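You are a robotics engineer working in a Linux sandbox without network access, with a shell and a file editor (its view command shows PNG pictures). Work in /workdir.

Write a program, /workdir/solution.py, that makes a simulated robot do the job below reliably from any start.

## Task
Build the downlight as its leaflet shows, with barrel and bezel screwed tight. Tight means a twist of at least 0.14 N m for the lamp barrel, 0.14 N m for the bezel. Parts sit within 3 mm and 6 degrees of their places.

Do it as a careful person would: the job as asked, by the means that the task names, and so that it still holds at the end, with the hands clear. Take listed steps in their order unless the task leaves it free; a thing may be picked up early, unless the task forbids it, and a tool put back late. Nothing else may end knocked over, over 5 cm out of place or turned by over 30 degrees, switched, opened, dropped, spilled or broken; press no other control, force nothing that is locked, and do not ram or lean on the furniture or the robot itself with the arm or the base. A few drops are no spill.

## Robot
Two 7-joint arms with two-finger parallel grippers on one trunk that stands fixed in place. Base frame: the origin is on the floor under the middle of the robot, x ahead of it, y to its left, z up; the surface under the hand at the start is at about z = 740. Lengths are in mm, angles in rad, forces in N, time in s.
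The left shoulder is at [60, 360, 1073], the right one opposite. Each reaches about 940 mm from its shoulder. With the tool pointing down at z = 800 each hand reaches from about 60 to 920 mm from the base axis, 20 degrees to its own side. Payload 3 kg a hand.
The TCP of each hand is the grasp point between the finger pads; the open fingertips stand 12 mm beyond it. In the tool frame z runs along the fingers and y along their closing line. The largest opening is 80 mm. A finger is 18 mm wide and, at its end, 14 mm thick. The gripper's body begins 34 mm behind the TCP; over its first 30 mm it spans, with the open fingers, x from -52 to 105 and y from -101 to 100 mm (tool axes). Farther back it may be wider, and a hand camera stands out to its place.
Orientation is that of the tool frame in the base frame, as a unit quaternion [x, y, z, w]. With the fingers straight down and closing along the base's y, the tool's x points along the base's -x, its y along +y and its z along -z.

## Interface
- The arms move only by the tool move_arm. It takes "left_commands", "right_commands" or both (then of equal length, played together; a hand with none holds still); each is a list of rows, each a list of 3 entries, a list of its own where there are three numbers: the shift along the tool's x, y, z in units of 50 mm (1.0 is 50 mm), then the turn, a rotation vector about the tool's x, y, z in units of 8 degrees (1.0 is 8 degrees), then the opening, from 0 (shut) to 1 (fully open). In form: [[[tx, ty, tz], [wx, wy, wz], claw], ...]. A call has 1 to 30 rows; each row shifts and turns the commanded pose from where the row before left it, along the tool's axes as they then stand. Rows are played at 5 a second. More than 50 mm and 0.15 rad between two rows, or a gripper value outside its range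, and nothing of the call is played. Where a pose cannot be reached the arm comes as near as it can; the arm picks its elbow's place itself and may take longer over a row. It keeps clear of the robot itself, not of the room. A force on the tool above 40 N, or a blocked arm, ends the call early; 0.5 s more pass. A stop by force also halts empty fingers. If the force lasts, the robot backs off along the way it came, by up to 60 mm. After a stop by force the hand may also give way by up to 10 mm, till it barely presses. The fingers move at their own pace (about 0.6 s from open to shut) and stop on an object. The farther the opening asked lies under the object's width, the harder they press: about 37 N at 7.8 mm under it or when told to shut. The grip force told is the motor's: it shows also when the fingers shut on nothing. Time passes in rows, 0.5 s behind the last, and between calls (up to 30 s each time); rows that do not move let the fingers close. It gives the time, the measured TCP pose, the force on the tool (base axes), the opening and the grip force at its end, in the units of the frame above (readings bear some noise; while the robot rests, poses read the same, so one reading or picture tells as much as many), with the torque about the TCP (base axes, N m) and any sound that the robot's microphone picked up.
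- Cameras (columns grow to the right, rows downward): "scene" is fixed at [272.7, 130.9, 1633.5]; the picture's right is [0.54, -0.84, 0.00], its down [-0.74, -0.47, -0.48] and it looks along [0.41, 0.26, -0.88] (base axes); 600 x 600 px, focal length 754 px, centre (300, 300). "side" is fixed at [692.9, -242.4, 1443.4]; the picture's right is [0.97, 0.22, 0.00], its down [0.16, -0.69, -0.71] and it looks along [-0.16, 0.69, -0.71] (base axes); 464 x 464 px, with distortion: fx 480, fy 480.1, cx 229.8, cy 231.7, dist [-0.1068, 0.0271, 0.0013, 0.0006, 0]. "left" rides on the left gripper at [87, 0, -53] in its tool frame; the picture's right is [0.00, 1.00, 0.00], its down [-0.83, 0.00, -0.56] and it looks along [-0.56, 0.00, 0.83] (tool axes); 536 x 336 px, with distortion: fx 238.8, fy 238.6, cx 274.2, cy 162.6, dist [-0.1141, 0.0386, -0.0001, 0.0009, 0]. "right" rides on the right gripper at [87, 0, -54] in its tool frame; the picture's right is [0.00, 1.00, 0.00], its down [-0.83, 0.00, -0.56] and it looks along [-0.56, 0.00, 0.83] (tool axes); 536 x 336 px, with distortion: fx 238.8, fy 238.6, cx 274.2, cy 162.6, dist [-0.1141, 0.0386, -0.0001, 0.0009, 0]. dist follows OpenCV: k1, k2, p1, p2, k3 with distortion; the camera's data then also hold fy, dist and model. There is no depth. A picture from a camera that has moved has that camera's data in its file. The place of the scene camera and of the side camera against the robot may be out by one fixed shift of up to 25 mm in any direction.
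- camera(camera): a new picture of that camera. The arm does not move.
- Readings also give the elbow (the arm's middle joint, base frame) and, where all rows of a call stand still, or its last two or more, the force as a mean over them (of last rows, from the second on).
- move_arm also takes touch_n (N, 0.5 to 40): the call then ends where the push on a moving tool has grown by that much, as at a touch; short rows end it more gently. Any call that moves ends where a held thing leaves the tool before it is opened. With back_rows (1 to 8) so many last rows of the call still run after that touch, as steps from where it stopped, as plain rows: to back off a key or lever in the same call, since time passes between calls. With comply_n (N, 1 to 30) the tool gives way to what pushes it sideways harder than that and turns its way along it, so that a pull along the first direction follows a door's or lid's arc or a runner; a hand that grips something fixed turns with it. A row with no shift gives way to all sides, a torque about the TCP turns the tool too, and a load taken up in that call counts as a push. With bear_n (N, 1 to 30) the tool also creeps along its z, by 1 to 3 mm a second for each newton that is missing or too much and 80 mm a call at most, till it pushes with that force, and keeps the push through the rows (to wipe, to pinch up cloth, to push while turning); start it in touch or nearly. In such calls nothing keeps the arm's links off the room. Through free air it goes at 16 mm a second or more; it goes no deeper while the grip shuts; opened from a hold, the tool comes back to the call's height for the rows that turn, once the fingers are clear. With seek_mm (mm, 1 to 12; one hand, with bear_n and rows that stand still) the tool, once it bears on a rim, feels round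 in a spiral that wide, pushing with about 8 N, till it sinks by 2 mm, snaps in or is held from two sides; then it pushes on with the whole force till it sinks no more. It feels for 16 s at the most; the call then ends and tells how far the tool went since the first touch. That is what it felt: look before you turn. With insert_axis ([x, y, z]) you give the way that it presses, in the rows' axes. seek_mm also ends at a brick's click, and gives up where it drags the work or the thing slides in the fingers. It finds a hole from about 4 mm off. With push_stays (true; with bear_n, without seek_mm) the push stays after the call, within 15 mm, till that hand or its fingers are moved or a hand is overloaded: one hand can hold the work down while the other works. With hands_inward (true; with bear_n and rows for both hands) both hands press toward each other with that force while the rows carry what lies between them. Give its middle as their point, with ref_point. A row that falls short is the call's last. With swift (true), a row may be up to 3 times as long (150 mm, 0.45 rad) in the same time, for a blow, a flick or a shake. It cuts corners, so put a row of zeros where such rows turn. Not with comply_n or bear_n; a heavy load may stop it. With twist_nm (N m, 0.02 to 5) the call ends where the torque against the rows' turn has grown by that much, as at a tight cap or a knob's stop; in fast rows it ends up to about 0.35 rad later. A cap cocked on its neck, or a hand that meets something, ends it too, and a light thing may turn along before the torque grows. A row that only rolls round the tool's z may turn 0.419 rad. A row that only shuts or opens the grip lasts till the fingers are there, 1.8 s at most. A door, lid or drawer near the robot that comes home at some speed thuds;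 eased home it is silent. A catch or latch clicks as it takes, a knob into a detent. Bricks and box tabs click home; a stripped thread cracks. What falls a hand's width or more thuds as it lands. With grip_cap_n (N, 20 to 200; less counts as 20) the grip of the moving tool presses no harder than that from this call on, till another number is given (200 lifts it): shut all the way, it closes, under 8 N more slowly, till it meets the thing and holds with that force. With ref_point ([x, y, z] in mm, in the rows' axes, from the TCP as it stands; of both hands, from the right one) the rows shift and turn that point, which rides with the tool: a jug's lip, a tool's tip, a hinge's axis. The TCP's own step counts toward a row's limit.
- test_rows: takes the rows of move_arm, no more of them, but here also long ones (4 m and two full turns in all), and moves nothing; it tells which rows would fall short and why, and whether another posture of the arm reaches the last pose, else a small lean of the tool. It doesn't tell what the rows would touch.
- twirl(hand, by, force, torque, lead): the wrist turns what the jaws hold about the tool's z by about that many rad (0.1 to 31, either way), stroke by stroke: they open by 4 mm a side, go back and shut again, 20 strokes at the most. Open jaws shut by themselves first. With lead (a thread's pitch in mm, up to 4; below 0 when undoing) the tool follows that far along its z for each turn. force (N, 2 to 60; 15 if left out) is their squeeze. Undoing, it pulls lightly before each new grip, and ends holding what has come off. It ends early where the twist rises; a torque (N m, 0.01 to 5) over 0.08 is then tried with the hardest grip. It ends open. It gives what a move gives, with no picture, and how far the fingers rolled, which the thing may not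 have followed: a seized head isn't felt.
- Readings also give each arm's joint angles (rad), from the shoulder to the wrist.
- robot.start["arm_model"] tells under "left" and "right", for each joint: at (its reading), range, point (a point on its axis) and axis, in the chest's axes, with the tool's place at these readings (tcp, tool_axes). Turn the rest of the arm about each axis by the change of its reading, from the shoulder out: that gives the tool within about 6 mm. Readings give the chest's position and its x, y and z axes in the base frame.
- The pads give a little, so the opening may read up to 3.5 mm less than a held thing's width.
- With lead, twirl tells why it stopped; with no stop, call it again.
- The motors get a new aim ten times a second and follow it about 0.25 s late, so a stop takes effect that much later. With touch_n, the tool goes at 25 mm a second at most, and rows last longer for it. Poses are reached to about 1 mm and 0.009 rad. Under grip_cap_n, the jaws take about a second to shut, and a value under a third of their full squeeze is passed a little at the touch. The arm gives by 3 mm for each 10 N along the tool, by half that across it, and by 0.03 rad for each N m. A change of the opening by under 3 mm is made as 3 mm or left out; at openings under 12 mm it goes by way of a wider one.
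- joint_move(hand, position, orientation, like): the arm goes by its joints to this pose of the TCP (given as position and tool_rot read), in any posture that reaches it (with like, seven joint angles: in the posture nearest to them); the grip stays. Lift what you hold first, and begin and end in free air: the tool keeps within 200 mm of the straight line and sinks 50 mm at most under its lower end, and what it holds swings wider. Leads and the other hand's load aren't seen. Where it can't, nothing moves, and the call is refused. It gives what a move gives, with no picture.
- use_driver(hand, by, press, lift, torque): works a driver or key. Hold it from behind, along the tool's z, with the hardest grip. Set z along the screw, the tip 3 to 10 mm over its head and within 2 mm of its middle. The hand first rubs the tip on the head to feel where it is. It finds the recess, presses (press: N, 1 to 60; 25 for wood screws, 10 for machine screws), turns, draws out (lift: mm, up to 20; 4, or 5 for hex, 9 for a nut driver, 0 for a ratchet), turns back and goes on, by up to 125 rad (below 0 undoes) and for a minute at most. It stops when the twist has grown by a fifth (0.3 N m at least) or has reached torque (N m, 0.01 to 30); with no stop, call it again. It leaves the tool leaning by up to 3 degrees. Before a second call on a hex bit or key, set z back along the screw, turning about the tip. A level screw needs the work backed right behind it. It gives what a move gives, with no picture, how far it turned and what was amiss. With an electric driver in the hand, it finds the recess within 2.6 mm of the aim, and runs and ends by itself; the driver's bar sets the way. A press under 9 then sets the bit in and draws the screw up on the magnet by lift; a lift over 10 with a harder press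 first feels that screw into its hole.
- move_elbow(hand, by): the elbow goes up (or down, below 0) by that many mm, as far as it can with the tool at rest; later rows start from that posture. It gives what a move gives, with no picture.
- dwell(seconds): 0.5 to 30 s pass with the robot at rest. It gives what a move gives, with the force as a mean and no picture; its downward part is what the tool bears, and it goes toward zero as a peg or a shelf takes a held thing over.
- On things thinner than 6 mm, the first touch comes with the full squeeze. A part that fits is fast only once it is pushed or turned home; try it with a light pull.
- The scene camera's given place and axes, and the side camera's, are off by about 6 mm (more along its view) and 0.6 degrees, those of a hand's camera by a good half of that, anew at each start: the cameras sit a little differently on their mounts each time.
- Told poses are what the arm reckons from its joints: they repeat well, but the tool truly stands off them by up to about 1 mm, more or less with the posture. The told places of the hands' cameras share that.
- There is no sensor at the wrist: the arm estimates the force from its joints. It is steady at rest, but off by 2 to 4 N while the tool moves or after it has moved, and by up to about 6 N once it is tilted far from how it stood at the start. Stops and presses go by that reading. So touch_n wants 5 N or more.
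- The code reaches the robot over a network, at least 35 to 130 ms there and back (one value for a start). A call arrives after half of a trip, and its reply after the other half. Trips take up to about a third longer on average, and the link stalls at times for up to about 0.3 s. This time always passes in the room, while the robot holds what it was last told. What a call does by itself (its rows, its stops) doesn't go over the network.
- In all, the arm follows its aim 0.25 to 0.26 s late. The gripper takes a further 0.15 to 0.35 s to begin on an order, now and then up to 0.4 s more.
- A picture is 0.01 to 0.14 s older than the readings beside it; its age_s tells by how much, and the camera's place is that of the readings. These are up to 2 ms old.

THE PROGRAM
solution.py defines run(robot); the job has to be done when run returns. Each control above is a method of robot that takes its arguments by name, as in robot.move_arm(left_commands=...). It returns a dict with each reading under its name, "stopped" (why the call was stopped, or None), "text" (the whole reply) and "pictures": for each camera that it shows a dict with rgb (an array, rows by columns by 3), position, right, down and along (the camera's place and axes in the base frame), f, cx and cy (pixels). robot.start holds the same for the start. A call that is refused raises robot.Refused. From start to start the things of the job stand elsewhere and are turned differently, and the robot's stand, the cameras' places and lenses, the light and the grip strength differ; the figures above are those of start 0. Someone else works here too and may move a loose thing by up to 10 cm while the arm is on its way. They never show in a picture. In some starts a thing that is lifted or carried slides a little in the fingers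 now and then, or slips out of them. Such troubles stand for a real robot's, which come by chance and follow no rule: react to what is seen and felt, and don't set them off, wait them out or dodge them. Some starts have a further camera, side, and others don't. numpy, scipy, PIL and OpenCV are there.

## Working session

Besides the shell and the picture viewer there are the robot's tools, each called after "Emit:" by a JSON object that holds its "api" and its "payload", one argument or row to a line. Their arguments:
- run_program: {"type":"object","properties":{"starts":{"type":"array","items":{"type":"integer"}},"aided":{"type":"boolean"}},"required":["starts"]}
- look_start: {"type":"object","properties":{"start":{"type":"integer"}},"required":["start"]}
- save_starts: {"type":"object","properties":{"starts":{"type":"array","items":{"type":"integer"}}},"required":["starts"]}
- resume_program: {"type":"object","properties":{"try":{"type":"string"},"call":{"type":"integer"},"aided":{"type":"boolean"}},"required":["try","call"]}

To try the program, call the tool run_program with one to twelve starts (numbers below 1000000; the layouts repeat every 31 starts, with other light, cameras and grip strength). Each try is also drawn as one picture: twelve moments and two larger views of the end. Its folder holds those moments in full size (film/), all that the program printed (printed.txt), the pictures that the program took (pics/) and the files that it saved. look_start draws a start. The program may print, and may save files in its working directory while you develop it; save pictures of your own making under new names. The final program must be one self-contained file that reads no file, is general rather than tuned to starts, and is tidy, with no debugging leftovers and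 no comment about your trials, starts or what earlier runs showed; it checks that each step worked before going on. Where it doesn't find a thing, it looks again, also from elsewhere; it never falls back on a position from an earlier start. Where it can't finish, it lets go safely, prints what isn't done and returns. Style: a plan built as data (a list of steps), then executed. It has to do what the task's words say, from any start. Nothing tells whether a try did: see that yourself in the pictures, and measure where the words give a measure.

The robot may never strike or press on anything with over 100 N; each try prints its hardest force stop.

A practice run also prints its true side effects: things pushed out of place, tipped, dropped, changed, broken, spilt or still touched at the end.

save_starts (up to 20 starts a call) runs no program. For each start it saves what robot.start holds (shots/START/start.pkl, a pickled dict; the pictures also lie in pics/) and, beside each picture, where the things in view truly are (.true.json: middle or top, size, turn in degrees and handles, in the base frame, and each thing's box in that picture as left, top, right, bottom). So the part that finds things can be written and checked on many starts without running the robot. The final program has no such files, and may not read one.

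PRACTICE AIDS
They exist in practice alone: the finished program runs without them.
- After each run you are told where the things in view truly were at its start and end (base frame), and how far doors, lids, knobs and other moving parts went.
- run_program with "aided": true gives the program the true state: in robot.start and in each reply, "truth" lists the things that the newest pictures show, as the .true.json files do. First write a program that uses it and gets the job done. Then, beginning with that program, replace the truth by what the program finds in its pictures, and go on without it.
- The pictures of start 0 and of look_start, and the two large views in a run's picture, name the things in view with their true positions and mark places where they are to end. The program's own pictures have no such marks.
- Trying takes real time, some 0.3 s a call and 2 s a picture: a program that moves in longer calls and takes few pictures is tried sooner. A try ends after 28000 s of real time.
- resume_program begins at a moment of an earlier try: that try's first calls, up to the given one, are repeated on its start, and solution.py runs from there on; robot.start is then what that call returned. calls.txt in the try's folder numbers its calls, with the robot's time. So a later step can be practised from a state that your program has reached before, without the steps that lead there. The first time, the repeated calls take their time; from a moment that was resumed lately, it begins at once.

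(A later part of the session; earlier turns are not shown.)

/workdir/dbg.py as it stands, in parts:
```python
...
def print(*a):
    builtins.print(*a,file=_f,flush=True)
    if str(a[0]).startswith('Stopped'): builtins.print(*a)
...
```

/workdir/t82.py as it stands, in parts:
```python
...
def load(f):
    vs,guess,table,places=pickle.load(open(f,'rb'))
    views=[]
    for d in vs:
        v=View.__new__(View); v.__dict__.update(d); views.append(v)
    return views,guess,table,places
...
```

Emit:
{"api": "run_program", "payload": {
  "starts": [16,2,5,7,14,21],
  "aided": true
}}

```text
start 16: the program ran to its end; ended at 1856 s after 1571 calls; force stops 3, the hardest at 40 N; side effects: none; picture: runs/082_start16/film.png
truly, at the start (base frame, mm): heat sink middle [627.0, 278.0, 763.0], turned 145.0 degrees; led module middle [481.0, 316.0, 744.0], turned 0.0 degrees; spring clip middle [667.0, 429.0, 754.0], turned -83.0 degrees; spring clip middle [657.0, 505.0, 754.0], turned 97.0 degrees; reflector middle [500.0, 436.0, 750.0], turned 153.0 degrees; frosted lens middle [573.0, 486.0, 746.0], turned 88.0 degrees; lamp barrel middle [539.0, 279.0, 757.0], turned -176.0 degrees; bezel middle [614.0, 166.0, 750.0], turned -35.0 degrees; green plug middle [492.0, 78.0, 746.0], turned 90.0 degrees; red plug middle [440.0, 78.0, 746.0], turned 90.0 degrees; yellow plug middle [544.0, 78.0, 746.0], turned 90.0 degrees; blue plug middle [388.0, 78.0, 746.0], turned 90.0 degrees
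truly, at the end (base frame, mm): heat sink middle [448.0, 337.0, 763.0], turned 29.0 degrees; led module middle [448.0, 337.0, 784.0], turned -151.0 degrees; spring clip middle [407.0, 315.0, 762.0], turned -151.0 degrees; spring clip middle [489.0, 360.0, 762.0], turned 29.0 degrees; reflector middle [448.0, 337.0, 800.0], turned 53.0 degrees; frosted lens middle [449.0, 337.0, 813.0], turned -8.0 degrees; lamp barrel middle [448.0, 337.0, 789.0], turned 5.0 degrees; bezel middle [448.0, 337.0, 811.0], turned -56.0 degrees; clip holder middle [661.0, 469.0, 748.0], turned -83.0 degrees; red plug middle [440.0, 78.0, 746.0], turned 90.0 degrees; green plug middle [492.0, 78.0, 746.0], turned 90.0 degrees; blue plug middle [388.0, 78.0, 746.0], turned 90.0 degrees; yellow plug middle [544.0, 78.0, 746.0], turned 90.0 degrees; downlight leaflet middle [832.0, 375.0, 873.0], turned -83.0 degrees; brown mailer left inner wall middle [493.0, -477.0, 741.0], turned to 0.0 degrees (shut 90.0, open 0.0); socket lid middle [672.0, -455.0, 794.0], turned to -0.0 degrees (shut 0.0, open 115.0)
truly, parts that move: brown mailer left inner wall turns from 90 (shut) to 0 (open) degrees: 0 at the start, 0 to 0 on the way, 0 at the end; socket lid turns from 0 (shut) to 115 (open) degrees: -0 at the start, -0 to -0 on the way, -0 at the end

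start 2: the program ran to its end; ended at 1587 s after 1232 calls; force stops 0; side effects: none; picture: runs/082_start2/film.png
truly, at the start (base frame, mm): heat sink middle [634.0, 307.0, 763.0], turned -150.0 degrees; led module middle [641.0, 227.0, 744.0], turned 75.0 degrees; spring clip middle [778.0, 339.0, 754.0], turned -57.0 degrees; spring clip middle [737.0, 404.0, 754.0], turned 123.0 degrees; reflector middle [607.0, 58.0, 750.0], turned 119.0 degrees; frosted lens middle [735.0, 175.0, 746.0], turned -84.0 degrees; lamp barrel middle [492.0, 272.0, 757.0], turned 101.0 degrees; bezel middle [708.0, 77.0, 750.0], turned 153.0 degrees; red plug middle [540.0, -22.0, 746.0], turned 90.0 degrees; green plug middle [592.0, -22.0, 746.0], turned 90.0 degrees; blue plug middle [488.0, -22.0, 746.0], turned 90.0 degrees; yellow plug middle [644.0, -22.0, 746.0], turned 90.0 degrees
truly, at the end (base frame, mm): heat sink middle [636.0, 302.0, 763.0], turned 121.0 degrees; led module middle [636.0, 302.0, 784.0], turned -59.0 degrees; spring clip middle [659.0, 262.0, 762.0], turned -59.0 degrees; spring clip middle [612.0, 341.0, 762.0], turned 121.0 degrees; reflector middle [635.0, 301.0, 800.0], turned 118.0 degrees; frosted lens middle [635.0, 301.0, 813.0], turned -84.0 degrees; lamp barrel middle [636.0, 302.0, 789.0], turned 126.0 degrees; bezel middle [607.0, 346.0, 768.0], turned -109.0 degrees; clip holder middle [758.0, 372.0, 748.0], turned -57.0 degrees; downlight leaflet middle [960.0, 279.0, 873.0], turned -89.0 degrees; yellow plug middle [644.0, -22.0, 746.0], turned 90.0 degrees; green plug middle [592.0, -22.0, 746.0], turned 90.0 degrees; red plug middle [540.0, -22.0, 746.0], turned 90.0 degrees; blue plug middle [488.0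, -22.0, 746.0], turned 90.0 degrees
Stopped: the bezel is not between the fingers. Not done: set the bezel on; screw the bezel tight.

start 5: the program ran to its end; ended at 1442 s after 1222 calls; force stops 0; side effects: none; picture: runs/082_start5/film.png
truly, at the start (base frame, mm): heat sink middle [718.0, 216.0, 763.0], turned 11.0 degrees; led module middle [795.0, 222.0, 744.0], turned 16.0 degrees; spring clip middle [666.0, 288.0, 754.0], turned -103.0 degrees; spring clip middle [683.0, 362.0, 754.0], turned 77.0 degrees; reflector middle [549.0, 185.0, 750.0], turned -49.0 degrees; frosted lens middle [522.0, 345.0, 746.0], turned -11.0 degrees; lamp barrel middle [674.0, 138.0, 757.0], turned -15.0 degrees; bezel middle [768.0, 128.0, 750.0], turned 106.0 degrees; blue plug middle [538.0, -22.0, 746.0], turned 90.0 degrees; clip holder middle [675.0, 325.0, 748.0], turned -103.0 degrees; red plug middle [590.0, -22.0, 746.0], turned 90.0 degrees; green plug middle [642.0, -22.0, 746.0], turned 90.0 degrees
truly, at the end (base frame, mm): heat sink middle [773.0, 283.0, 763.0], turned -128.0 degrees; led module middle [773.0, 283.0, 784.0], turned -128.0 degrees; spring clip middle [744.0, 246.0, 762.0], turned -128.0 degrees; spring clip middle [802.0, 320.0, 762.0], turned 52.0 degrees; reflector middle [773.0, 283.0, 800.0], turned -144.0 degrees; frosted lens middle [774.0, 284.0, 813.0], turned -106.0 degrees; lamp barrel middle [773.0, 283.0, 789.0], turned 161.0 degrees; bezel middle [773.0, 283.0, 811.0], turned 118.0 degrees; clip holder middle [674.0, 325.0, 748.0], turned -104.0 degrees; downlight leaflet middle [1001.0, 243.0, 873.0], turned -96.0 degrees; yellow plug middle [694.0, -22.0, 746.0], turned 90.0 degrees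; green plug middle [642.0, -22.0, 746.0], turned 90.0 degrees; red plug middle [590.0, -22.0, 746.0], turned 90.0 degrees; blue plug middle [538.0, -22.0, 746.0], turned 90.0 degrees

start 7: the program ran to its end; ended at 1727 s after 1400 calls; force stops 0; side effects: none; picture: runs/082_start7/film.png
truly, at the start (base frame, mm): heat sink middle [511.0, 74.0, 763.0], turned 85.0 degrees; led module middle [783.0, 183.0, 744.0], turned 84.0 degrees; spring clip middle [746.0, 324.0, 754.0], turned -112.0 degrees; spring clip middle [775.0, 394.0, 754.0], turned 68.0 degrees; reflector middle [583.0, 156.0, 750.0], turned 93.0 degrees; frosted lens middle [774.0, 253.0, 746.0], turned -5.0 degrees; lamp barrel middle [616.0, 301.0, 757.0], turned -152.0 degrees; bezel middle [528.0, 442.0, 750.0], turned -101.0 degrees; blue plug middle [488.0, -22.0, 746.0], turned 90.0 degrees; red plug middle [540.0, -22.0, 746.0], turned 90.0 degrees; green plug middle [592.0, -22.0, 746.0], turned 90.0 degrees; yellow plug middle [644.0, -22.0, 746.0], turned 90.0 degrees
truly, at the end (base frame, mm): heat sink middle [640.0, 252.0, 763.0], turned -159.0 degrees; led module middle [640.0, 252.0, 784.0], turned 20.0 degrees; spring clip middle [684.0, 269.0, 762.0], turned 21.0 degrees; spring clip middle [596.0, 236.0, 762.0], turned -159.0 degrees; reflector middle [640.0, 252.0, 800.0], turned -43.0 degrees; frosted lens middle [641.0, 252.0, 813.0], turned -143.0 degrees; lamp barrel middle [640.0, 252.0, 789.0], turned -37.0 degrees; bezel middle [640.0, 252.0, 811.0], turned -37.0 degrees; clip holder middle [761.0, 360.0, 748.0], turned -112.0 degrees; downlight leaflet middle [963.0, 292.0, 873.0], turned -80.0 degrees; yellow plug middle [644.0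, -22.0, 746.0], turned 90.0 degrees; green plug middle [592.0, -22.0, 746.0], turned 90.0 degrees; red plug middle [540.0, -22.0, 746.0], turned 90.0 degrees; blue plug middle [488.0, -22.0, 746.0], turned 90.0 degrees

start 14: the program ran to its end; ended at 258 s after 195 calls; force stops 0; side effects: none; picture: runs/082_start14/film.png
truly, at the start (base frame, mm): heat sink middle [519.0, 344.0, 763.0], turned 24.0 degrees; led module middle [412.0, 342.0, 744.0], turned -138.0 degrees; spring clip middle [633.0, 328.0, 754.0], turned -104.0 degrees; spring clip middle [652.0, 402.0, 754.0], turned 76.0 degrees; reflector middle [538.0, 247.0, 750.0], turned 126.0 degrees; frosted lens middle [628.0, 252.0, 746.0], turned -111.0 degrees; lamp barrel middle [456.0, 455.0, 757.0], turned 115.0 degrees; bezel middle [657.0, 66.0, 750.0], turned 107.0 degrees; blue plug middle [388.0, -22.0, 746.0], turned 90.0 degrees; red plug middle [440.0, -22.0, 746.0], turned 90.0 degrees; green plug middle [492.0, -22.0, 746.0], turned 90.0 degrees; yellow plug middle [544.0, -22.0, 746.0], turned 90.0 degrees
truly, at the end (base frame, mm): heat sink middle [519.0, 344.0, 763.0], turned 24.0 degrees; led module middle [412.0, 342.0, 744.0], turned -138.0 degrees; spring clip middle [633.0, 328.0, 754.0], turned -104.0 degrees; spring clip middle [443.0, 198.0, 747.0], turned -119.0 degrees; reflector middle [538.0, 247.0, 750.0], turned 126.0 degrees; frosted lens middle [628.0, 252.0, 746.0], turned -111.0 degrees; lamp barrel middle [456.0, 455.0, 757.0], turned 115.0 degrees; bezel middle [657.0, 66.0, 750.0], turned 107.0 degrees; red plug middle [440.0, -22.0, 746.0], turned 90.0 degrees; blue plug middle [388.0, -22.0, 746.0], turned 90.0 degrees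; green plug middle [492.0, -22.0, 746.0], turned 90.0 degrees; yellow plug middle [544.0, -22.0, 746.0], turned 90.0 degrees; clip holder middle [642.0, 365.0, 748.0], turned -104.0 degrees; downlight leaflet middle [837.0, 254.0, 873.0], turned -97.0 degrees; brown mailer left inner wall middle [493.0, -577.0, 741.0], turned to 0.0 degrees (shut 90.0, open 0.0); socket lid middle [672.0, -555.0, 794.0], turned to -0.0 degrees (shut 0.0, open 115.0)
truly, parts that move: socket lid turns from 0 (shut) to 115 (open) degrees: -0 at the start, -0 to -0 on the way, -0 at the end; brown mailer left inner wall turns from 90 (shut) to 0 (open) degrees: 0 at the start, 0 to 0 on the way, 0 at the end
Stopped: it found no way there; nothing moved. Not done: put the first clip in; put the second clip in; set the LED module on its pins; set the barrel on; screw the barrel tight; put the reflector in; lay the lens on; set the bezel on; screw the bezel tight.

start 21: the program ran to its end; ended at 882 s after 604 calls; force stops 0; side effects: dl clip1 on the floor; picture: runs/082_start21/film.png
truly, at the start (base frame, mm): heat sink middle [486.0, 315.0, 763.0], turned 39.0 degrees; led module middle [475.0, 463.0, 744.0], turned 163.0 degrees; spring clip middle [693.0, 216.0, 754.0], turned -83.0 degrees; spring clip middle [683.0, 292.0, 754.0], turned 97.0 degrees; reflector middle [568.0, 277.0, 750.0], turned 172.0 degrees; frosted lens middle [583.0, 105.0, 746.0], turned -56.0 degrees; lamp barrel middle [596.0, 386.0, 757.0], turned 48.0 degrees; bezel middle [677.0, 81.0, 750.0], turned 105.0 degrees; red plug middle [490.0, -22.0, 746.0], turned 90.0 degrees; blue plug middle [438.0, -22.0, 746.0], turned 90.0 degrees; green plug middle [542.0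, -22.0, 746.0], turned 90.0 degrees; yellow plug middle [594.0, -22.0, 746.0], turned 90.0 degrees; clip holder middle [688.0, 254.0, 748.0], turned -83.0 degrees
truly, at the end (base frame, mm): heat sink middle [485.0, 314.0, 763.0], turned 38.0 degrees; led module middle [468.0, 469.0, 744.0], turned 164.0 degrees; spring clip middle [522.0, 343.0, 762.0], turned 38.0 degrees; spring clip middle [196.0, 275.0, 9.0], turned 153.0 degrees; reflector middle [568.0, 277.0, 750.0], turned 172.0 degrees; frosted lens middle [583.0, 105.0, 746.0], turned -56.0 degrees; lamp barrel middle [596.0, 386.0, 757.0], turned 48.0 degrees; bezel middle [677.0, 81.0, 750.0], turned 105.0 degrees; yellow plug middle [594.0, -22.0, 746.0], turned 90.0 degrees; green plug middle [542.0, -22.0, 746.0], turned 90.0 degrees; red plug middle [490.0, -22.0, 746.0], turned 90.0 degrees; clip holder middle [688.0, 254.0, 748.0], turned -83.0 degrees; blue plug middle [438.0, -22.0, 746.0], turned 90.0 degrees; downlight leaflet middle [872.0, 268.0, 873.0], turned -81.0 degrees; brown mailer left inner wall middle [543.0, -577.0, 741.0], turned to 0.0 degrees (shut 90.0, open 0.0)
truly, parts that move: brown mailer left inner wall turns from 90 (shut) to 0 (open) degrees: 0 at the start, 0 to 0 on the way, 0 at the end
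Stopped: a clip is not to be seen. Not done: put the second clip in; set the LED module on its pins; set the barrel on; screw the barrel tight; put the reflector in; lay the lens on; set the bezel on; screw the bezel tight.
```

```bash
cd /workdir && python3 perch.py 082_start16 082_start2 082_start5 082_start7 082_start14 082_start21; grep -n "seize\|lay down\|Looking\|Stopped\|examined\|NO WAY\|STOP" runs/082_start14/out.txt | cut -c1-220| head -30
```

```text
#### 082_start16
 s2 ex0
first <83,11,7 t90 @139> ex90 s1 { move_arm stopped in row 1 (left hand): the force on the tool pass } <-192,115,7 t90 @192> ex90 s0 <-192,125,4 t16 @229> ex0 <4,-6,104 t16 @252> s2 ex0
second <77,24,7 t90 @359> ex-90 s1 { move_arm stopped in row 1 (left hand): the force on the tool pass } <-201,124,7 t90 @409> ex-90 s0 <-187,123,4 t16 @446> ex0 <-4,8,106 t17 @468>
LED <-3,-8,48 t15 @513> OFF s0 <-10,-93,4 t180 @562> ex180 s0 { move_arm stopped in row 1 (left hand): the force on the tool pass } [ something is in the way to the LED module. ] ex180 s0 <171,-3,4 t0 @676> ex0 <0,-2,106 t1 @700> <0,-2,76 t0 @702> <-1,-3,51 t0 @709> <0,0,44 t0 @830>
barrel <0,0,54 t0 @857>
bezel <-4,-85,10 t180 @1141> ex180 s0 <134,-102,10 t0 @1220> ex180 s0 <147,-34,10 t0 @1280> ex180 s0 <142,7,10 t0 @1341> exNone [ the bezel is not where it was. ] ex0 <0,1,101 t0 @1390> <0,0,75 t0 @1398>
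#### 082_start2

first <-55,67,7 t90 @68> ex90 s0 <-73,-133,4 t16 @117> ex0 <-7,-5,105 t16 @141>
second <44,-53,7 t90 @184> ex90 s1 <-101,-121,7 t90 @239> ex90 s0 <-121,71,4 t16 @271> ex0 <8,4,105 t16 @295>
LED <27,-63,4 t180 @339> ex180 s0 <-20,-127,4 t0 @443> ex0 <-1,1,106 t0 @467> <-1,1,75 t0 @469> <0,1,44 t0 @482>
barrel <-108,42,24 t90 @509> ex90 s0 <-96,-131,17 t180 @589> ex180 s0 <-96,-130,17 t0 @668> ex0 <0,0,82 t0 @691> <0,0,54 t0 @701>
bezel <-29,44,28 t136 @969> OFF s0 [ the bezel is not between the fingers. ] OFF s0 [ the bezel is not between the fingers. ] OFF s0 [ the bezel is not between the fingers. ] OFF s0 [ the bezel is not between the fingers. ] OFF s0 [ the bezel is not between the fingers. ] OFF s0 [ the bezel is not between the fingers. ] OFF s0 [ the bezel is not between the fingers. ]
#### 082_start5

first <-33,77,9 t180 @93> ex180 s3 <-167,-4,9 t180 @146> ex180 s0 <-184,-14,7 t90 @183> ex90 s0 <-181,-13,4 t16 @218> ex0 <-5,-9,105 t17 @241>
second <-49,121,9 t180 @288> ex180 s2 <-182,-21,9 t180 @345> ex180 s0 <-183,-14,7 t90 @381> ex90 s0 <-182,-11,4 t16 @415> ex0 <5,7,106 t17 @437>
LED <0,1,51 t0 @482> OFF s0 <-179,-16,4 t0 @568> ex0 <0,-1,105 t1 @592> <0,-1,75 t1 @594> <0,0,44 t1 @606> <-3,1,50 t20 @611>
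barrel <0,0,54 t0 @635>
bezel <-82,-62,10 t180 @935> ex180 s0 <-155,-101,10 t0 @1011> ex0 <0,-1,101 t0 @1035> <1,0,75 t0 @1043>
#### 082_start7
 { joint_move stopped (left hand): the held thing left the tool; the } [ the heat sink slips out of the fingers. ] ex0
first <50,-80,7 t90 @109> ex90 s3 <159,-28,7 t90 @163> ex90 s0 <143,-42,7 t90 @193> ex-90 s1 <150,-23,7 t90 @225> ex-90 s0 <162,-37,4 t16 @262> ex0 <-1,-8,104 t14 @285>
second <17,-72,9 t180 @347> ex180 s1 <98,114,9 t180 @402> ex180 s0 <107,118,7 t90 @438> ex90 s0 <108,116,4 t16 @470> ex0 <1,11,105 t16 @491> { move_arm stopped in row 5 (left hand): the held thing left the to } [ the LED module slips out of the fingers. ] ex0
LED <80,-44,4 t0 @578> ex0 { joint_move stopped (left hand): the held thing left the tool; the } [ the LED module slips out of the fingers. ] <62,-50,4 t0 @623> ex0 <-1,3,106 t0 @663> <0,1,75 t0 @665> <0,0,44 t0 @677>
barrel <-4,-13,57 t27 @703> OFF s0 <0,0,54 t0 @757> ex180 s0 { move_arm stopped in row 3 (left hand): the force on the tool chan } [ something is in the way to the barrel. ]
bezel <-53,77,10 t180 @1082> ex180 s0 <-135,-59,10 t0 @1161> ex0 <0,0,100 t0 @1185> <0,0,75 t0 @1192>
#### 082_start14

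first <50,-51,7 t90 @66> ex90 s3 [ the first clip is not between the fingers. ] <56,-21,7 t90 @99> ex90 s3 <-85,-154,7 t90 @150> ex90 s0 [ it found no way there; nothing moved. ] [ it found no way there; nothing moved. ] [ it found no way there; nothing moved. ] [ it found no way there; nothing moved. ] [ it found no way there; nothing moved. ] [ it found no way there; nothing moved. ]
#### 082_start21

first <0,118,12 t90 @68> { move_arm stopped in row 2 (left hand): the force on the tool chan } [ something is in the way to the first clip. ] [ the first clip is not between the fingers. ] <5,121,12 t90 @121> [ the first clip is not between the fingers. ] s2 [ the first clip is not between the fingers. ] <-20,114,9 t180 @175> ex180 s3 <-15,-140,9 t180 @227> ex180 s1 { move_arm stopped in row 5 (left hand): the held thing left the to } [ the first clip slips out of the fingers. ] <-10,-130,9 t180 @247> ex180 s0 <-15,-134,7 t90 @297> ex90 s0 { joint_move stopped (left hand): the held thing left the tool; the } [ the first clip slips out of the fingers. ] <92,-123,7 t90 @319> ex-90 s0 <10,-135,4 t16 @364> ex0 <-9,-7,106 t16 @386>
second <-289,-39,-731 t180 @433> [ a clip is not to be seen. ] [ a clip is not to be seen. ] [ a clip is not to be seen. ] [ a clip is not to be seen. ] [ a clip is not to be seen. ] [ a clip is not to be seen. ] [ a clip is not to be seen. ]
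135:  Looking again: dropped.
177:examined first clip Place(top=array([571.22, 285.1 , 753.36]), yaw=-45, lie=Lie(height=10.5, tilt=0, roll=90))
178:seize first clip 3 [-90.  -10.   -0.5] 35.0 13.5
181:  Looking again: the first clip is not between the fingers.
223:examined first clip Place(top=array([574.92, 313.89, 754.52]), yaw=-57, lie=Lie(height=10.5, tilt=0, roll=90))
224:seize first clip 3 [-15.  -10.   -0.5] 35.0 16.51592418113239
226:lay down [436.35 204.   740.  ] [-108.   -10.    -0.5]
243:examined first clip Place(top=array([424.7, 187.5, 747. ]), yaw=-111, lie=Lie(height=10.5, tilt=0, roll=90))
244:seize first clip 0 [-21.   25.   -0.5] 39.0 15.999999999999545
246:lay down [436.35 204.   740.  ] [-75.  -50.   -0.5]
247:  Looking again: it found no way there; nothing moved.
248:  Looking again: it found no way there; nothing moved.
249:  Looking again: it found no way there; nothing moved.
250:  Looking again: it found no way there; nothing moved.
251:  Looking again: it found no way there; nothing moved.
252:  Looking again: it found no way there; nothing moved.
253:Stopped: it found no way there; nothing moved. Not done: put the first clip in; put the second clip in; set the LED module on its pins; set the barrel on; screw the barrel tight; put the reflector in; lay the lens on
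255:lay down [436.35 204.   740.  ] [-30.   25.   -0.5]
```

```bash
cd /workdir && grep -n "seize\|lay down\|Looking\|Stopped\|examined\|NO WAY\|STOP\|DROPPED\|grip \|Taking" runs/082_start21/out.txt | cut -c1-220| head -50; echo; grep -n "seize\|lay down\|Looking\|Stopped\|examined\|NO WAY\|STOP\|DROPPED\|grip \|Taking" runs/082_start2/out.txt | cut -c1-220| tail -42
```

```text
134:   grip [-0.58 -0.01  0.7 ] 14.4
135:DROPPED first clip [-5.43 -7.58  0.  ] 74.9217747544692
136:  Looking again: dropped.
179:      STOP move_arm stopped in row 2 (left hand): the force on the tool changed by as much as was asked; the commanded pose now lies on the row's line, as far along as the tool got time_s: 123.0 left_position: [479.6
180:  Looking again: something is in the way to the first clip.
223:   grip [-0.3  -0.42  0.32] 6.4
224:  Looking again: the first clip is not between the fingers.
267:   grip [ 0.72 -0.05  0.32] 6.4
268:  Looking again: the first clip is not between the fingers.
306:seize first clip 2 [54.   0.  -0.5] 39.0 29.0
307:   grip [-0.47  0.53  0.1 ] 0.0
308:  Looking again: the first clip is not between the fingers.
350:examined first clip Place(top=array([471.75, 435.73, 745.36]), yaw=51, lie=Lie(height=5, tilt=0, roll=180))
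351:seize first clip 3 [ 90.  -10.   -0.5] 35.0 13.5
352:   grip [ 0.   -0.2  -0.48] 14.4
353:lay down [473.17 179.   740.  ] [-111.   -10.    -0.5]
366:examined first clip Place(top=array([468.17, 167.37, 745.15]), yaw=-111, lie=Lie(height=5, tilt=0, roll=180))
367:seize first clip 1 [69.   0.  -0.5] 14.2 13.5
368:   grip [-0.67  0.03  0.2 ] 14.1
369:      STOP move_arm stopped in row 5 (left hand): the held thing left the tool; the commanded pose is now the measured one time_s: 347.5 left_position: [467.5, 167.2, 873.4] left_tool_rot: [-0.569, 0.822, 0.002, 0.00
370:  Looking again: the first clip slips out of the fingers.
412:examined first clip Place(top=array([475.86, 176.82, 745.35]), yaw=-90, lie=Lie(height=5, tilt=0, roll=180))
413:seize first clip 0 [ 0.  25.  -0.5] 39.0 13.5
414:   grip [0.04 0.68 0.22] 38.7
415:lay down [473.17 179.   740.  ] [-60.  -50.   -0.5]
431:examined first clip Place(top=array([461.1 , 181.96, 750.31]), yaw=-147, lie=Lie(height=10.5, tilt=0, roll=90))
432:seize first clip 0 [-57.   25.   -0.5] 39.0 13.5
433:   grip [0.1  0.38 0.22] 38.7
434:lay down [473.17 179.   740.  ] [-60.  -50.   -0.5]
435:      STOP joint_move stopped (left hand): the held thing left the tool; the commanded pose is now the measured one time_s: 454.4 left_position: [475.1, 175.4, 875.8] left_tool_rot: [0.482, 0.863, -0.073, 0.132] left
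436:  Looking again: the first clip slips out of the fingers.
478:examined first clip Place(top=array([569.3 , 198.98, 751.08]), yaw=105, lie=Lie(height=10.5, tilt=0, roll=-90))
479:seize first clip 0 [15.  25.  -0.9] 39.0 13.5
480:   grip [-0.3  -0.5   0.22] 38.7
481:lay down [498.17 179.   740.  ] [-45.  -50.   -0.5]
492:examined first clip Place(top=array([503.31, 186.68, 748.14]), yaw=45, lie=Lie(height=7.7, tilt=16, roll=0))
498:   grip [0.08 0.84 0.3 ] 14.4
535:   grip [ 0.35 -0.67  0.8 ] 14.4
536:DROPPED second clip [4.16 2.5  0.  ] 74.82300147910928
537:  Looking again: dropped.
626:  Looking again: a clip is not to be seen.
715:  Looking again: a clip is not to be seen.
804:  Looking again: a clip is not to be seen.
893:  Looking again: a clip is not to be seen.
982:  Looking again: a clip is not to be seen.
1071:  Looking again: a clip is not to be seen.
1160:  Looking again: a clip is not to be seen.
1161:Stopped: a clip is not to be seen. Not done: put the second clip in; set the LED module on its pins; set the barrel on; screw the barrel tight; put the reflector in; lay the lens on; set the bezel on; screw the beze

571:examined barrel Place(top=array([538.23, 174.88, 774.  ]), yaw=9.14034339789664, lie=Lie(height=0, tilt=0, roll=180))
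572:seize barrel 0 [ 0.   0.  -0.5] 47.7 17.0
573:   grip [-0.33 -0.28  0.1 ] 47.4
574:lay down [538. 175. 740.] [-45.    0.   -0.5]
587:   grip [0.4  0.3  0.08] 47.4
589:   grip [-0.3   0.4   0.18] 47.0
612:examined barrel Place(top=array([538.57, 175.7 , 774.  ]), yaw=0.0, lie=Lie(height=20, tilt=0, roll=0))
620:   grip [0.68 0.26 0.7 ] 47.4
802:   grip [ 0.01 -0.4  -0.2 ] 38.9
841:   grip [-0.15 -0.48  0.  ] 38.5
873:   grip [-0.5  -0.2   0.22] 59.2
875:DROPPED bezel [-6.36  6.01  0.  ] 112.14187155549484
876:  Looking again: dropped.
903:  Taking the bezel off the lamp.
904:seize bezel 0 [ 0.   0.  -0.5] 62 93.0
905:   grip [-0.32 -0.05  0.  ] 0.0
906:  Looking again: the bezel is not between the fingers.
933:  Taking the bezel off the lamp.
934:seize bezel 0 [ 0.   0.  -0.5] 62 93.0
935:   grip [ 0.21 -0.12 -0.2 ] 0.0
936:  Looking again: the bezel is not between the fingers.
963:  Taking the bezel off the lamp.
964:seize bezel 0 [ 0.   0.  -0.5] 62 93.0
965:   grip [-0.27  0.19  0.4 ] 0.0
966:  Looking again: the bezel is not between the fingers.
993:  Taking the bezel off the lamp.
994:seize bezel 0 [ 0.   0.  -0.5] 62 93.0
995:   grip [-0.09  0.09 -0.3 ] 0.0
996:  Looking again: the bezel is not between the fingers.
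1023:  Taking the bezel off the lamp.
1024:seize bezel 0 [ 0.   0.  -0.5] 62 93.0
1025:   grip [-0.04 -0.49 -0.2 ] 0.0
1026:  Looking again: the bezel is not between the fingers.
1053:  Taking the bezel off the lamp.
1054:seize bezel 0 [ 0.   0.  -0.5] 62 93.0
1055:   grip [-0.27  0.35 -0.2 ] 0.0
1056:  Looking again: the bezel is not between the fingers.
1083:  Taking the bezel off the lamp.
1084:seize bezel 0 [ 0.   0.  -0.5] 62 93.0
1085:   grip [0.2  0.57 0.3 ] 0.0
1086:  Looking again: the bezel is not between the fingers.
1087:Stopped: the bezel is not between the fingers. Not done: set the bezel on; screw the bezel tight.
```

```bash
cd /workdir && python3 - <<'E'
import pickle,numpy as np
np.set_printoptions(suppress=True,precision=2,linewidth=200)
from scipy.spatial.transform import Rotation as R
st,calls=pickle.load(open('runs/082_start14/calls.pkl','rb'))
for n in range(len(calls)-26,len(calls)):
    name,k,r=calls[n]
    if 'left_position' in r:
        T=R.from_quat(r['left_tool_rot']).as_matrix()
        print(n,name,np.array(r['left_position']),np.array(r['left_joint angles']),round(np.degrees(np.arccos(min(1,-T[2,2])))),np.array(k.get('like',[])))
E
tail -22 runs/082_start14/calls.txt | cut -c1-260; sed -n 876,904p runs/082_start2/out.txt | cut -c1-200
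```

```text
163 move_arm [427.9 196.5 778.2] [ 1.18  0.44 -0.56  2.49  2.59  0.18 -2.24] 25 []
164 move_arm [428.  196.9 878.1] [ 1.01  0.09 -0.36  2.57  2.24 -0.11 -1.97] 25 []
165 move_arm [427.4 196.3 889.3] [ 0.92  0.04 -0.24  2.62  2.04 -0.14 -1.75] 25 []
166 move_arm [427.9 196.2 889.8] [ 0.92  0.04 -0.24  2.62  2.04 -0.14 -1.76] 25 []
167 move_arm [427.9 196.3 889.7] [ 0.92  0.04 -0.24  2.62  2.04 -0.14 -1.76] 25 []
168 move_arm [427.9 196.2 889.7] [ 0.92  0.04 -0.24  2.62  2.04 -0.14 -1.76] 25 []
169 move_arm [427.9 196.3 889.7] [ 0.92  0.04 -0.24  2.62  2.04 -0.14 -1.76] 25 []
171 move_arm [427.9 196.3 889.7] [ 0.92  0.04 -0.24  2.62  2.04 -0.14 -1.76] 25 []
172 joint_move [436.3 204.1 840.4] [ 1.08  0.19 -0.5   2.58  2.21  0.07 -2.11] 25 [ 1.08  0.19 -0.5   2.58  2.22  0.07 -2.12]
173 move_arm [436.7 203.8 770.8] [ 1.14  0.45 -0.56  2.51  2.43  0.27 -2.26] 25 []
174 move_arm [436.5 203.8 768. ] [ 1.14  0.46 -0.56  2.51  2.44  0.27 -2.26] 25 []
175 move_arm [436.3 203.7 766.8] [ 1.14  0.47 -0.56  2.51  2.44  0.28 -2.26] 25 []
176 move_arm [436.2 204.  765.9] [ 1.14  0.47 -0.56  2.51  2.44  0.28 -2.26] 25 []
177 move_arm [436.3 204.  764.2] [ 1.14  0.48 -0.56  2.51  2.44  0.28 -2.26] 25 []
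178 move_arm [436.5 203.8 763.2] [ 1.14  0.48 -0.56  2.51  2.44  0.29 -2.26] 25 []
179 move_arm [436.3 204.2 762.1] [ 1.14  0.48 -0.56  2.5   2.45  0.29 -2.26] 25 []
180 move_arm [436.3 204.1 760.9] [ 1.14  0.49 -0.56  2.5   2.45  0.29 -2.26] 25 []
181 move_arm [436.5 204.1 759.6] [ 1.14  0.5  -0.56  2.5   2.45  0.29 -2.27] 25 []
182 move_arm [436.5 204.  758.6] [ 1.14  0.5  -0.56  2.5   2.45  0.3  -2.27] 25 []
183 move_arm [436.5 203.9 758.2] [ 1.14  0.5  -0.56  2.5   2.46  0.3  -2.27] 25 []
184 move_arm [436.4 203.9 758.1] [ 1.15  0.5  -0.56  2.5   2.47  0.3  -2.27] 25 []
185 move_arm [436.3 204.  758.2] [ 1.14  0.5  -0.56  2.5   2.46  0.3  -2.27] 25 []
186 move_arm [436.3 204.  758.2] [ 1.14  0.5  -0.56  2.5   2.46  0.3  -2.27] 25 []
187 move_arm [436.8 204.3 818.1] [ 1.13  0.28 -0.55  2.56  2.3   0.14 -2.18] 25 []
188 move_arm [435.5 203.8 940.5] [ 0.39 -0.26  0.12  2.92  0.62  0.06 -0.62] 25 []
168 237.1 s move_arm
169 237.9 s move_arm
170 238.7 s move_arm
171 238.8 s camera
172 239.6 s move_arm
173 241.1 s joint_move
174 244.5 s move_arm
175 245.2 s move_arm
176 246.0 s move_arm
177 246.8 s move_arm
178 247.5 s move_arm
179 248.2 s move_arm
180 249.0 s move_arm
181 249.8 s move_arm
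182 250.5 s move_arm
183 251.3 s move_arm
184 252.0 s move_arm
185 252.8 s move_arm
186 253.6 s move_arm
187 255.2 s move_arm
188 256.4 s move_arm
189 258.2 s move_arm
  Looking again: dropped.
     pic 133 call 969 ('sink', 636, 302, 763, 121, 0) ('module', 636, 302, 784, -59, 0) ('clip', 659, 262, 762, -59, 4) ('clip', 612, 341, 762, 121, 4) ('reflector', 635, 301, 800, 118, 0) ('lens', 63
     pic 134 call 975 ('sink', 636, 302, 763, 121, 0) ('module', 636, 302, 784, -59, 0) ('clip', 659, 262, 762, -59, 4) ('clip', 612, 341, 762, 121, 4) ('reflector', 635, 301, 800, 118, 0) ('lens', 63
     pic 135 call 978 ('sink', 636, 302, 763, 121, 0) ('module', 636, 302, 784, -59, 0) ('clip', 659, 262, 762, -59, 4) ('clip', 612, 341, 762, 121, 4) ('reflector', 635, 301, 800, 118, 0) ('lens', 63
     pic 136 call 982 ('sink', 636, 302, 763, 121, 0) ('module', 636, 302, 784, -59, 0) ('clip', 659, 262, 762, -59, 4) ('clip', 612, 341, 762, 121, 4) ('reflector', 635, 301, 800, 118, 0) ('lens', 63
   paddle at [664.69 253.11 768.24] 4
   paddle at [606.47 350.51 769.93] 2
   search bezel 0.0 [535.5 497.  740. ]
   paddle at [664.69 253.11 768.24] 4
   paddle at [606.47 350.51 769.93] 2
   stray 0.4 [708.  68. 754.]
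   again
     pic 137 call 984 ('sink', 636, 302, 763, 121, 0) ('module', 636, 302, 784, -59, 0) ('clip', 659, 262, 762, -59, 4) ('clip', 612, 341, 762, 121, 4) ('reflector', 635, 301, 800, 118, 0) ('lens', 63
     pic 138 call 987 ('sink', 636, 302, 763, 121, 0) ('module', 636, 302, 784, -59, 0) ('clip', 659, 262, 762, -59, 4) ('clip', 612, 341, 762, 121, 4) ('reflector', 635, 301, 800, 118, 0) ('lens', 63
     pic 139 call 990 ('sink', 636, 302, 763, 121, 0) ('module', 636, 302, 784, -59, 0) ('clip', 659, 262, 762, -59, 4) ('clip', 612, 341, 762, 121, 4) ('reflector', 635, 301, 800, 118, 0) ('lens', 63
   paddle at [664.6  253.24 768.21] 7
   paddle at [606.44 350.66 771.22] 4
   search bezel 0.0 [504.  516.5 740. ]
   paddle at [664.6  253.24 768.21] 7
   paddle at [606.44 350.66 771.22] 4
   stray 0.39 [711.  68. 754.]
survey {'bezel': (array([635.52, 301.95, 840.  ]), 0)} Place(top=array([635.52, 301.95, 819.  ]), yaw=-59.165157620842194, lie=Lie(height=20, tilt=0, roll=0))
     pic 140 call 993 ('sink', 636, 302, 763, 121, 0) ('module', 636, 302, 784, -59, 0) ('clip', 659, 262, 762, -59, 4) ('clip', 612, 341, 762, 121, 4) ('reflector', 635, 301, 800, 118, 0) ('lens', 63
     pic 141 call 995 ('sink', 636, 302, 763, 121, 0) ('module', 636, 302, 784, -59, 0) ('clip', 659, 262, 762, -59, 4) ('clip', 612, 341, 762, 121, 4) ('reflector', 635, 301, 800, 118, 0) ('lens', 63
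     sight lamp with the bezel 0.35 (0.39, array([637.04, 297.83, 825.8 ]))
     sight lamp with the bezel 0.31 (0.4, array([625.99, 290.07, 825.8 ]))
   lamp None None
  Taking the bezel off the lamp.
seize bezel 0 [ 0.   0.  -0.5] 62 93.0
```

```bash
cd /workdir && python3 - <<'E'
import pickle,numpy as np,cv2,re
log=pickle.load(open('runs/082_start2/log.pkl','rb'))
L=[l for l in log if l['call']>=965][:6]
ims=[cv2.imdecode(l['pic']['rgb'],1)[...,::-1] for l in L]
cv2.imwrite('v.png',np.vstack([np.hstack(ims[i:i+3]) for i in (0,3)]))
E
```

```text
(no output)
```

View /workdir/v.png

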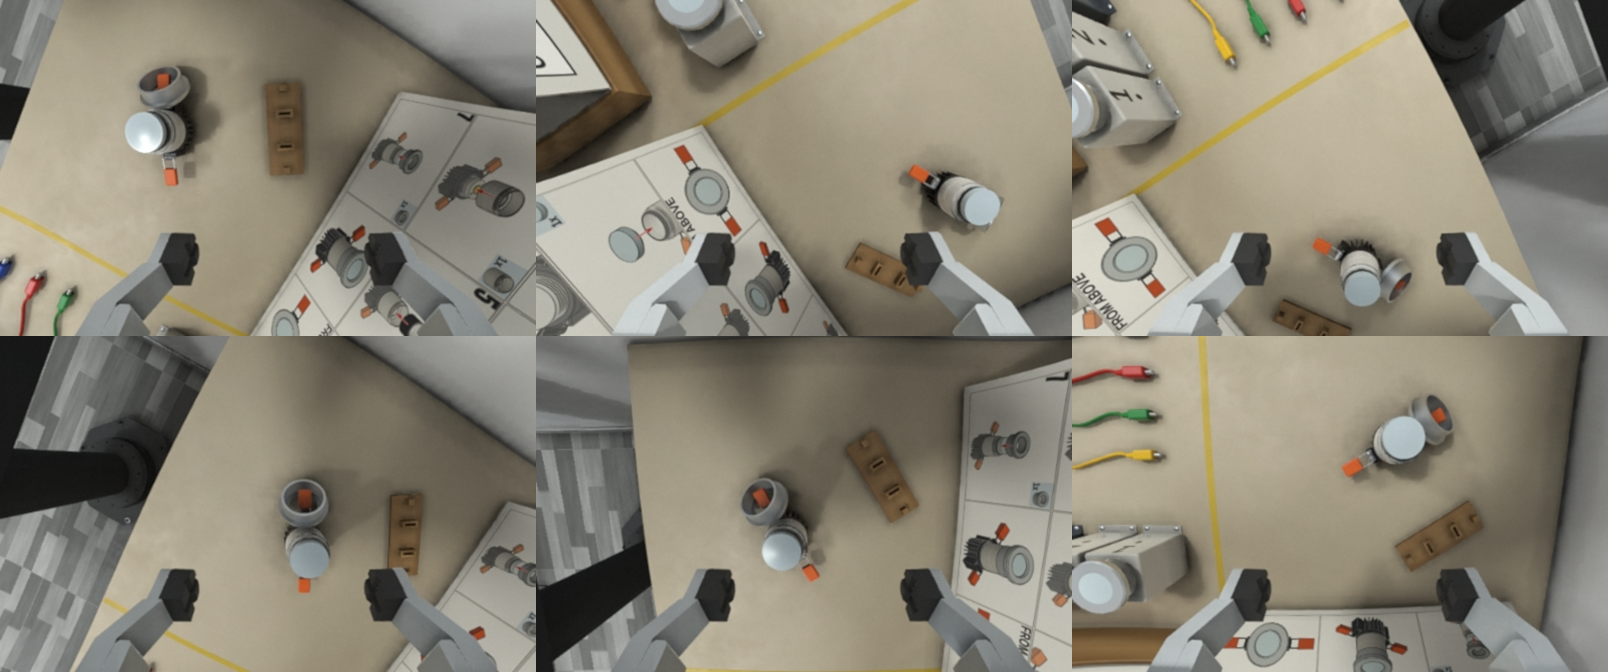

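```bash
cd /workdir && grep -h "^take" runs/0[4-8]*/out.txt | sed -E 's/.*\[ *(-?[0-9.]+) +(-?[0-9.]+) +(-?[0-9.]+) *\].*/\2/' | sort | uniq -c; grep "^take" runs/0[4-8]*/out.txt | grep -E " -?30\. +-?[0-9]\.[0-9]" | cut -c1-120 | head -40
```

```text
     17 -10.
      1 -30.
    385 0.
     42 10.
     18 20.
      3 30.
runs/040_start8/out.txt:take barrel [  0.  -30.   -0.5]
runs/042_start107/out.txt:take bezel [-60.   30.   -0.5]
runs/062_start130/out.txt:take second clip [117.   30.   -0.9]
runs/062_start137/out.txt:take second clip [57.  30.  -0.9]
```

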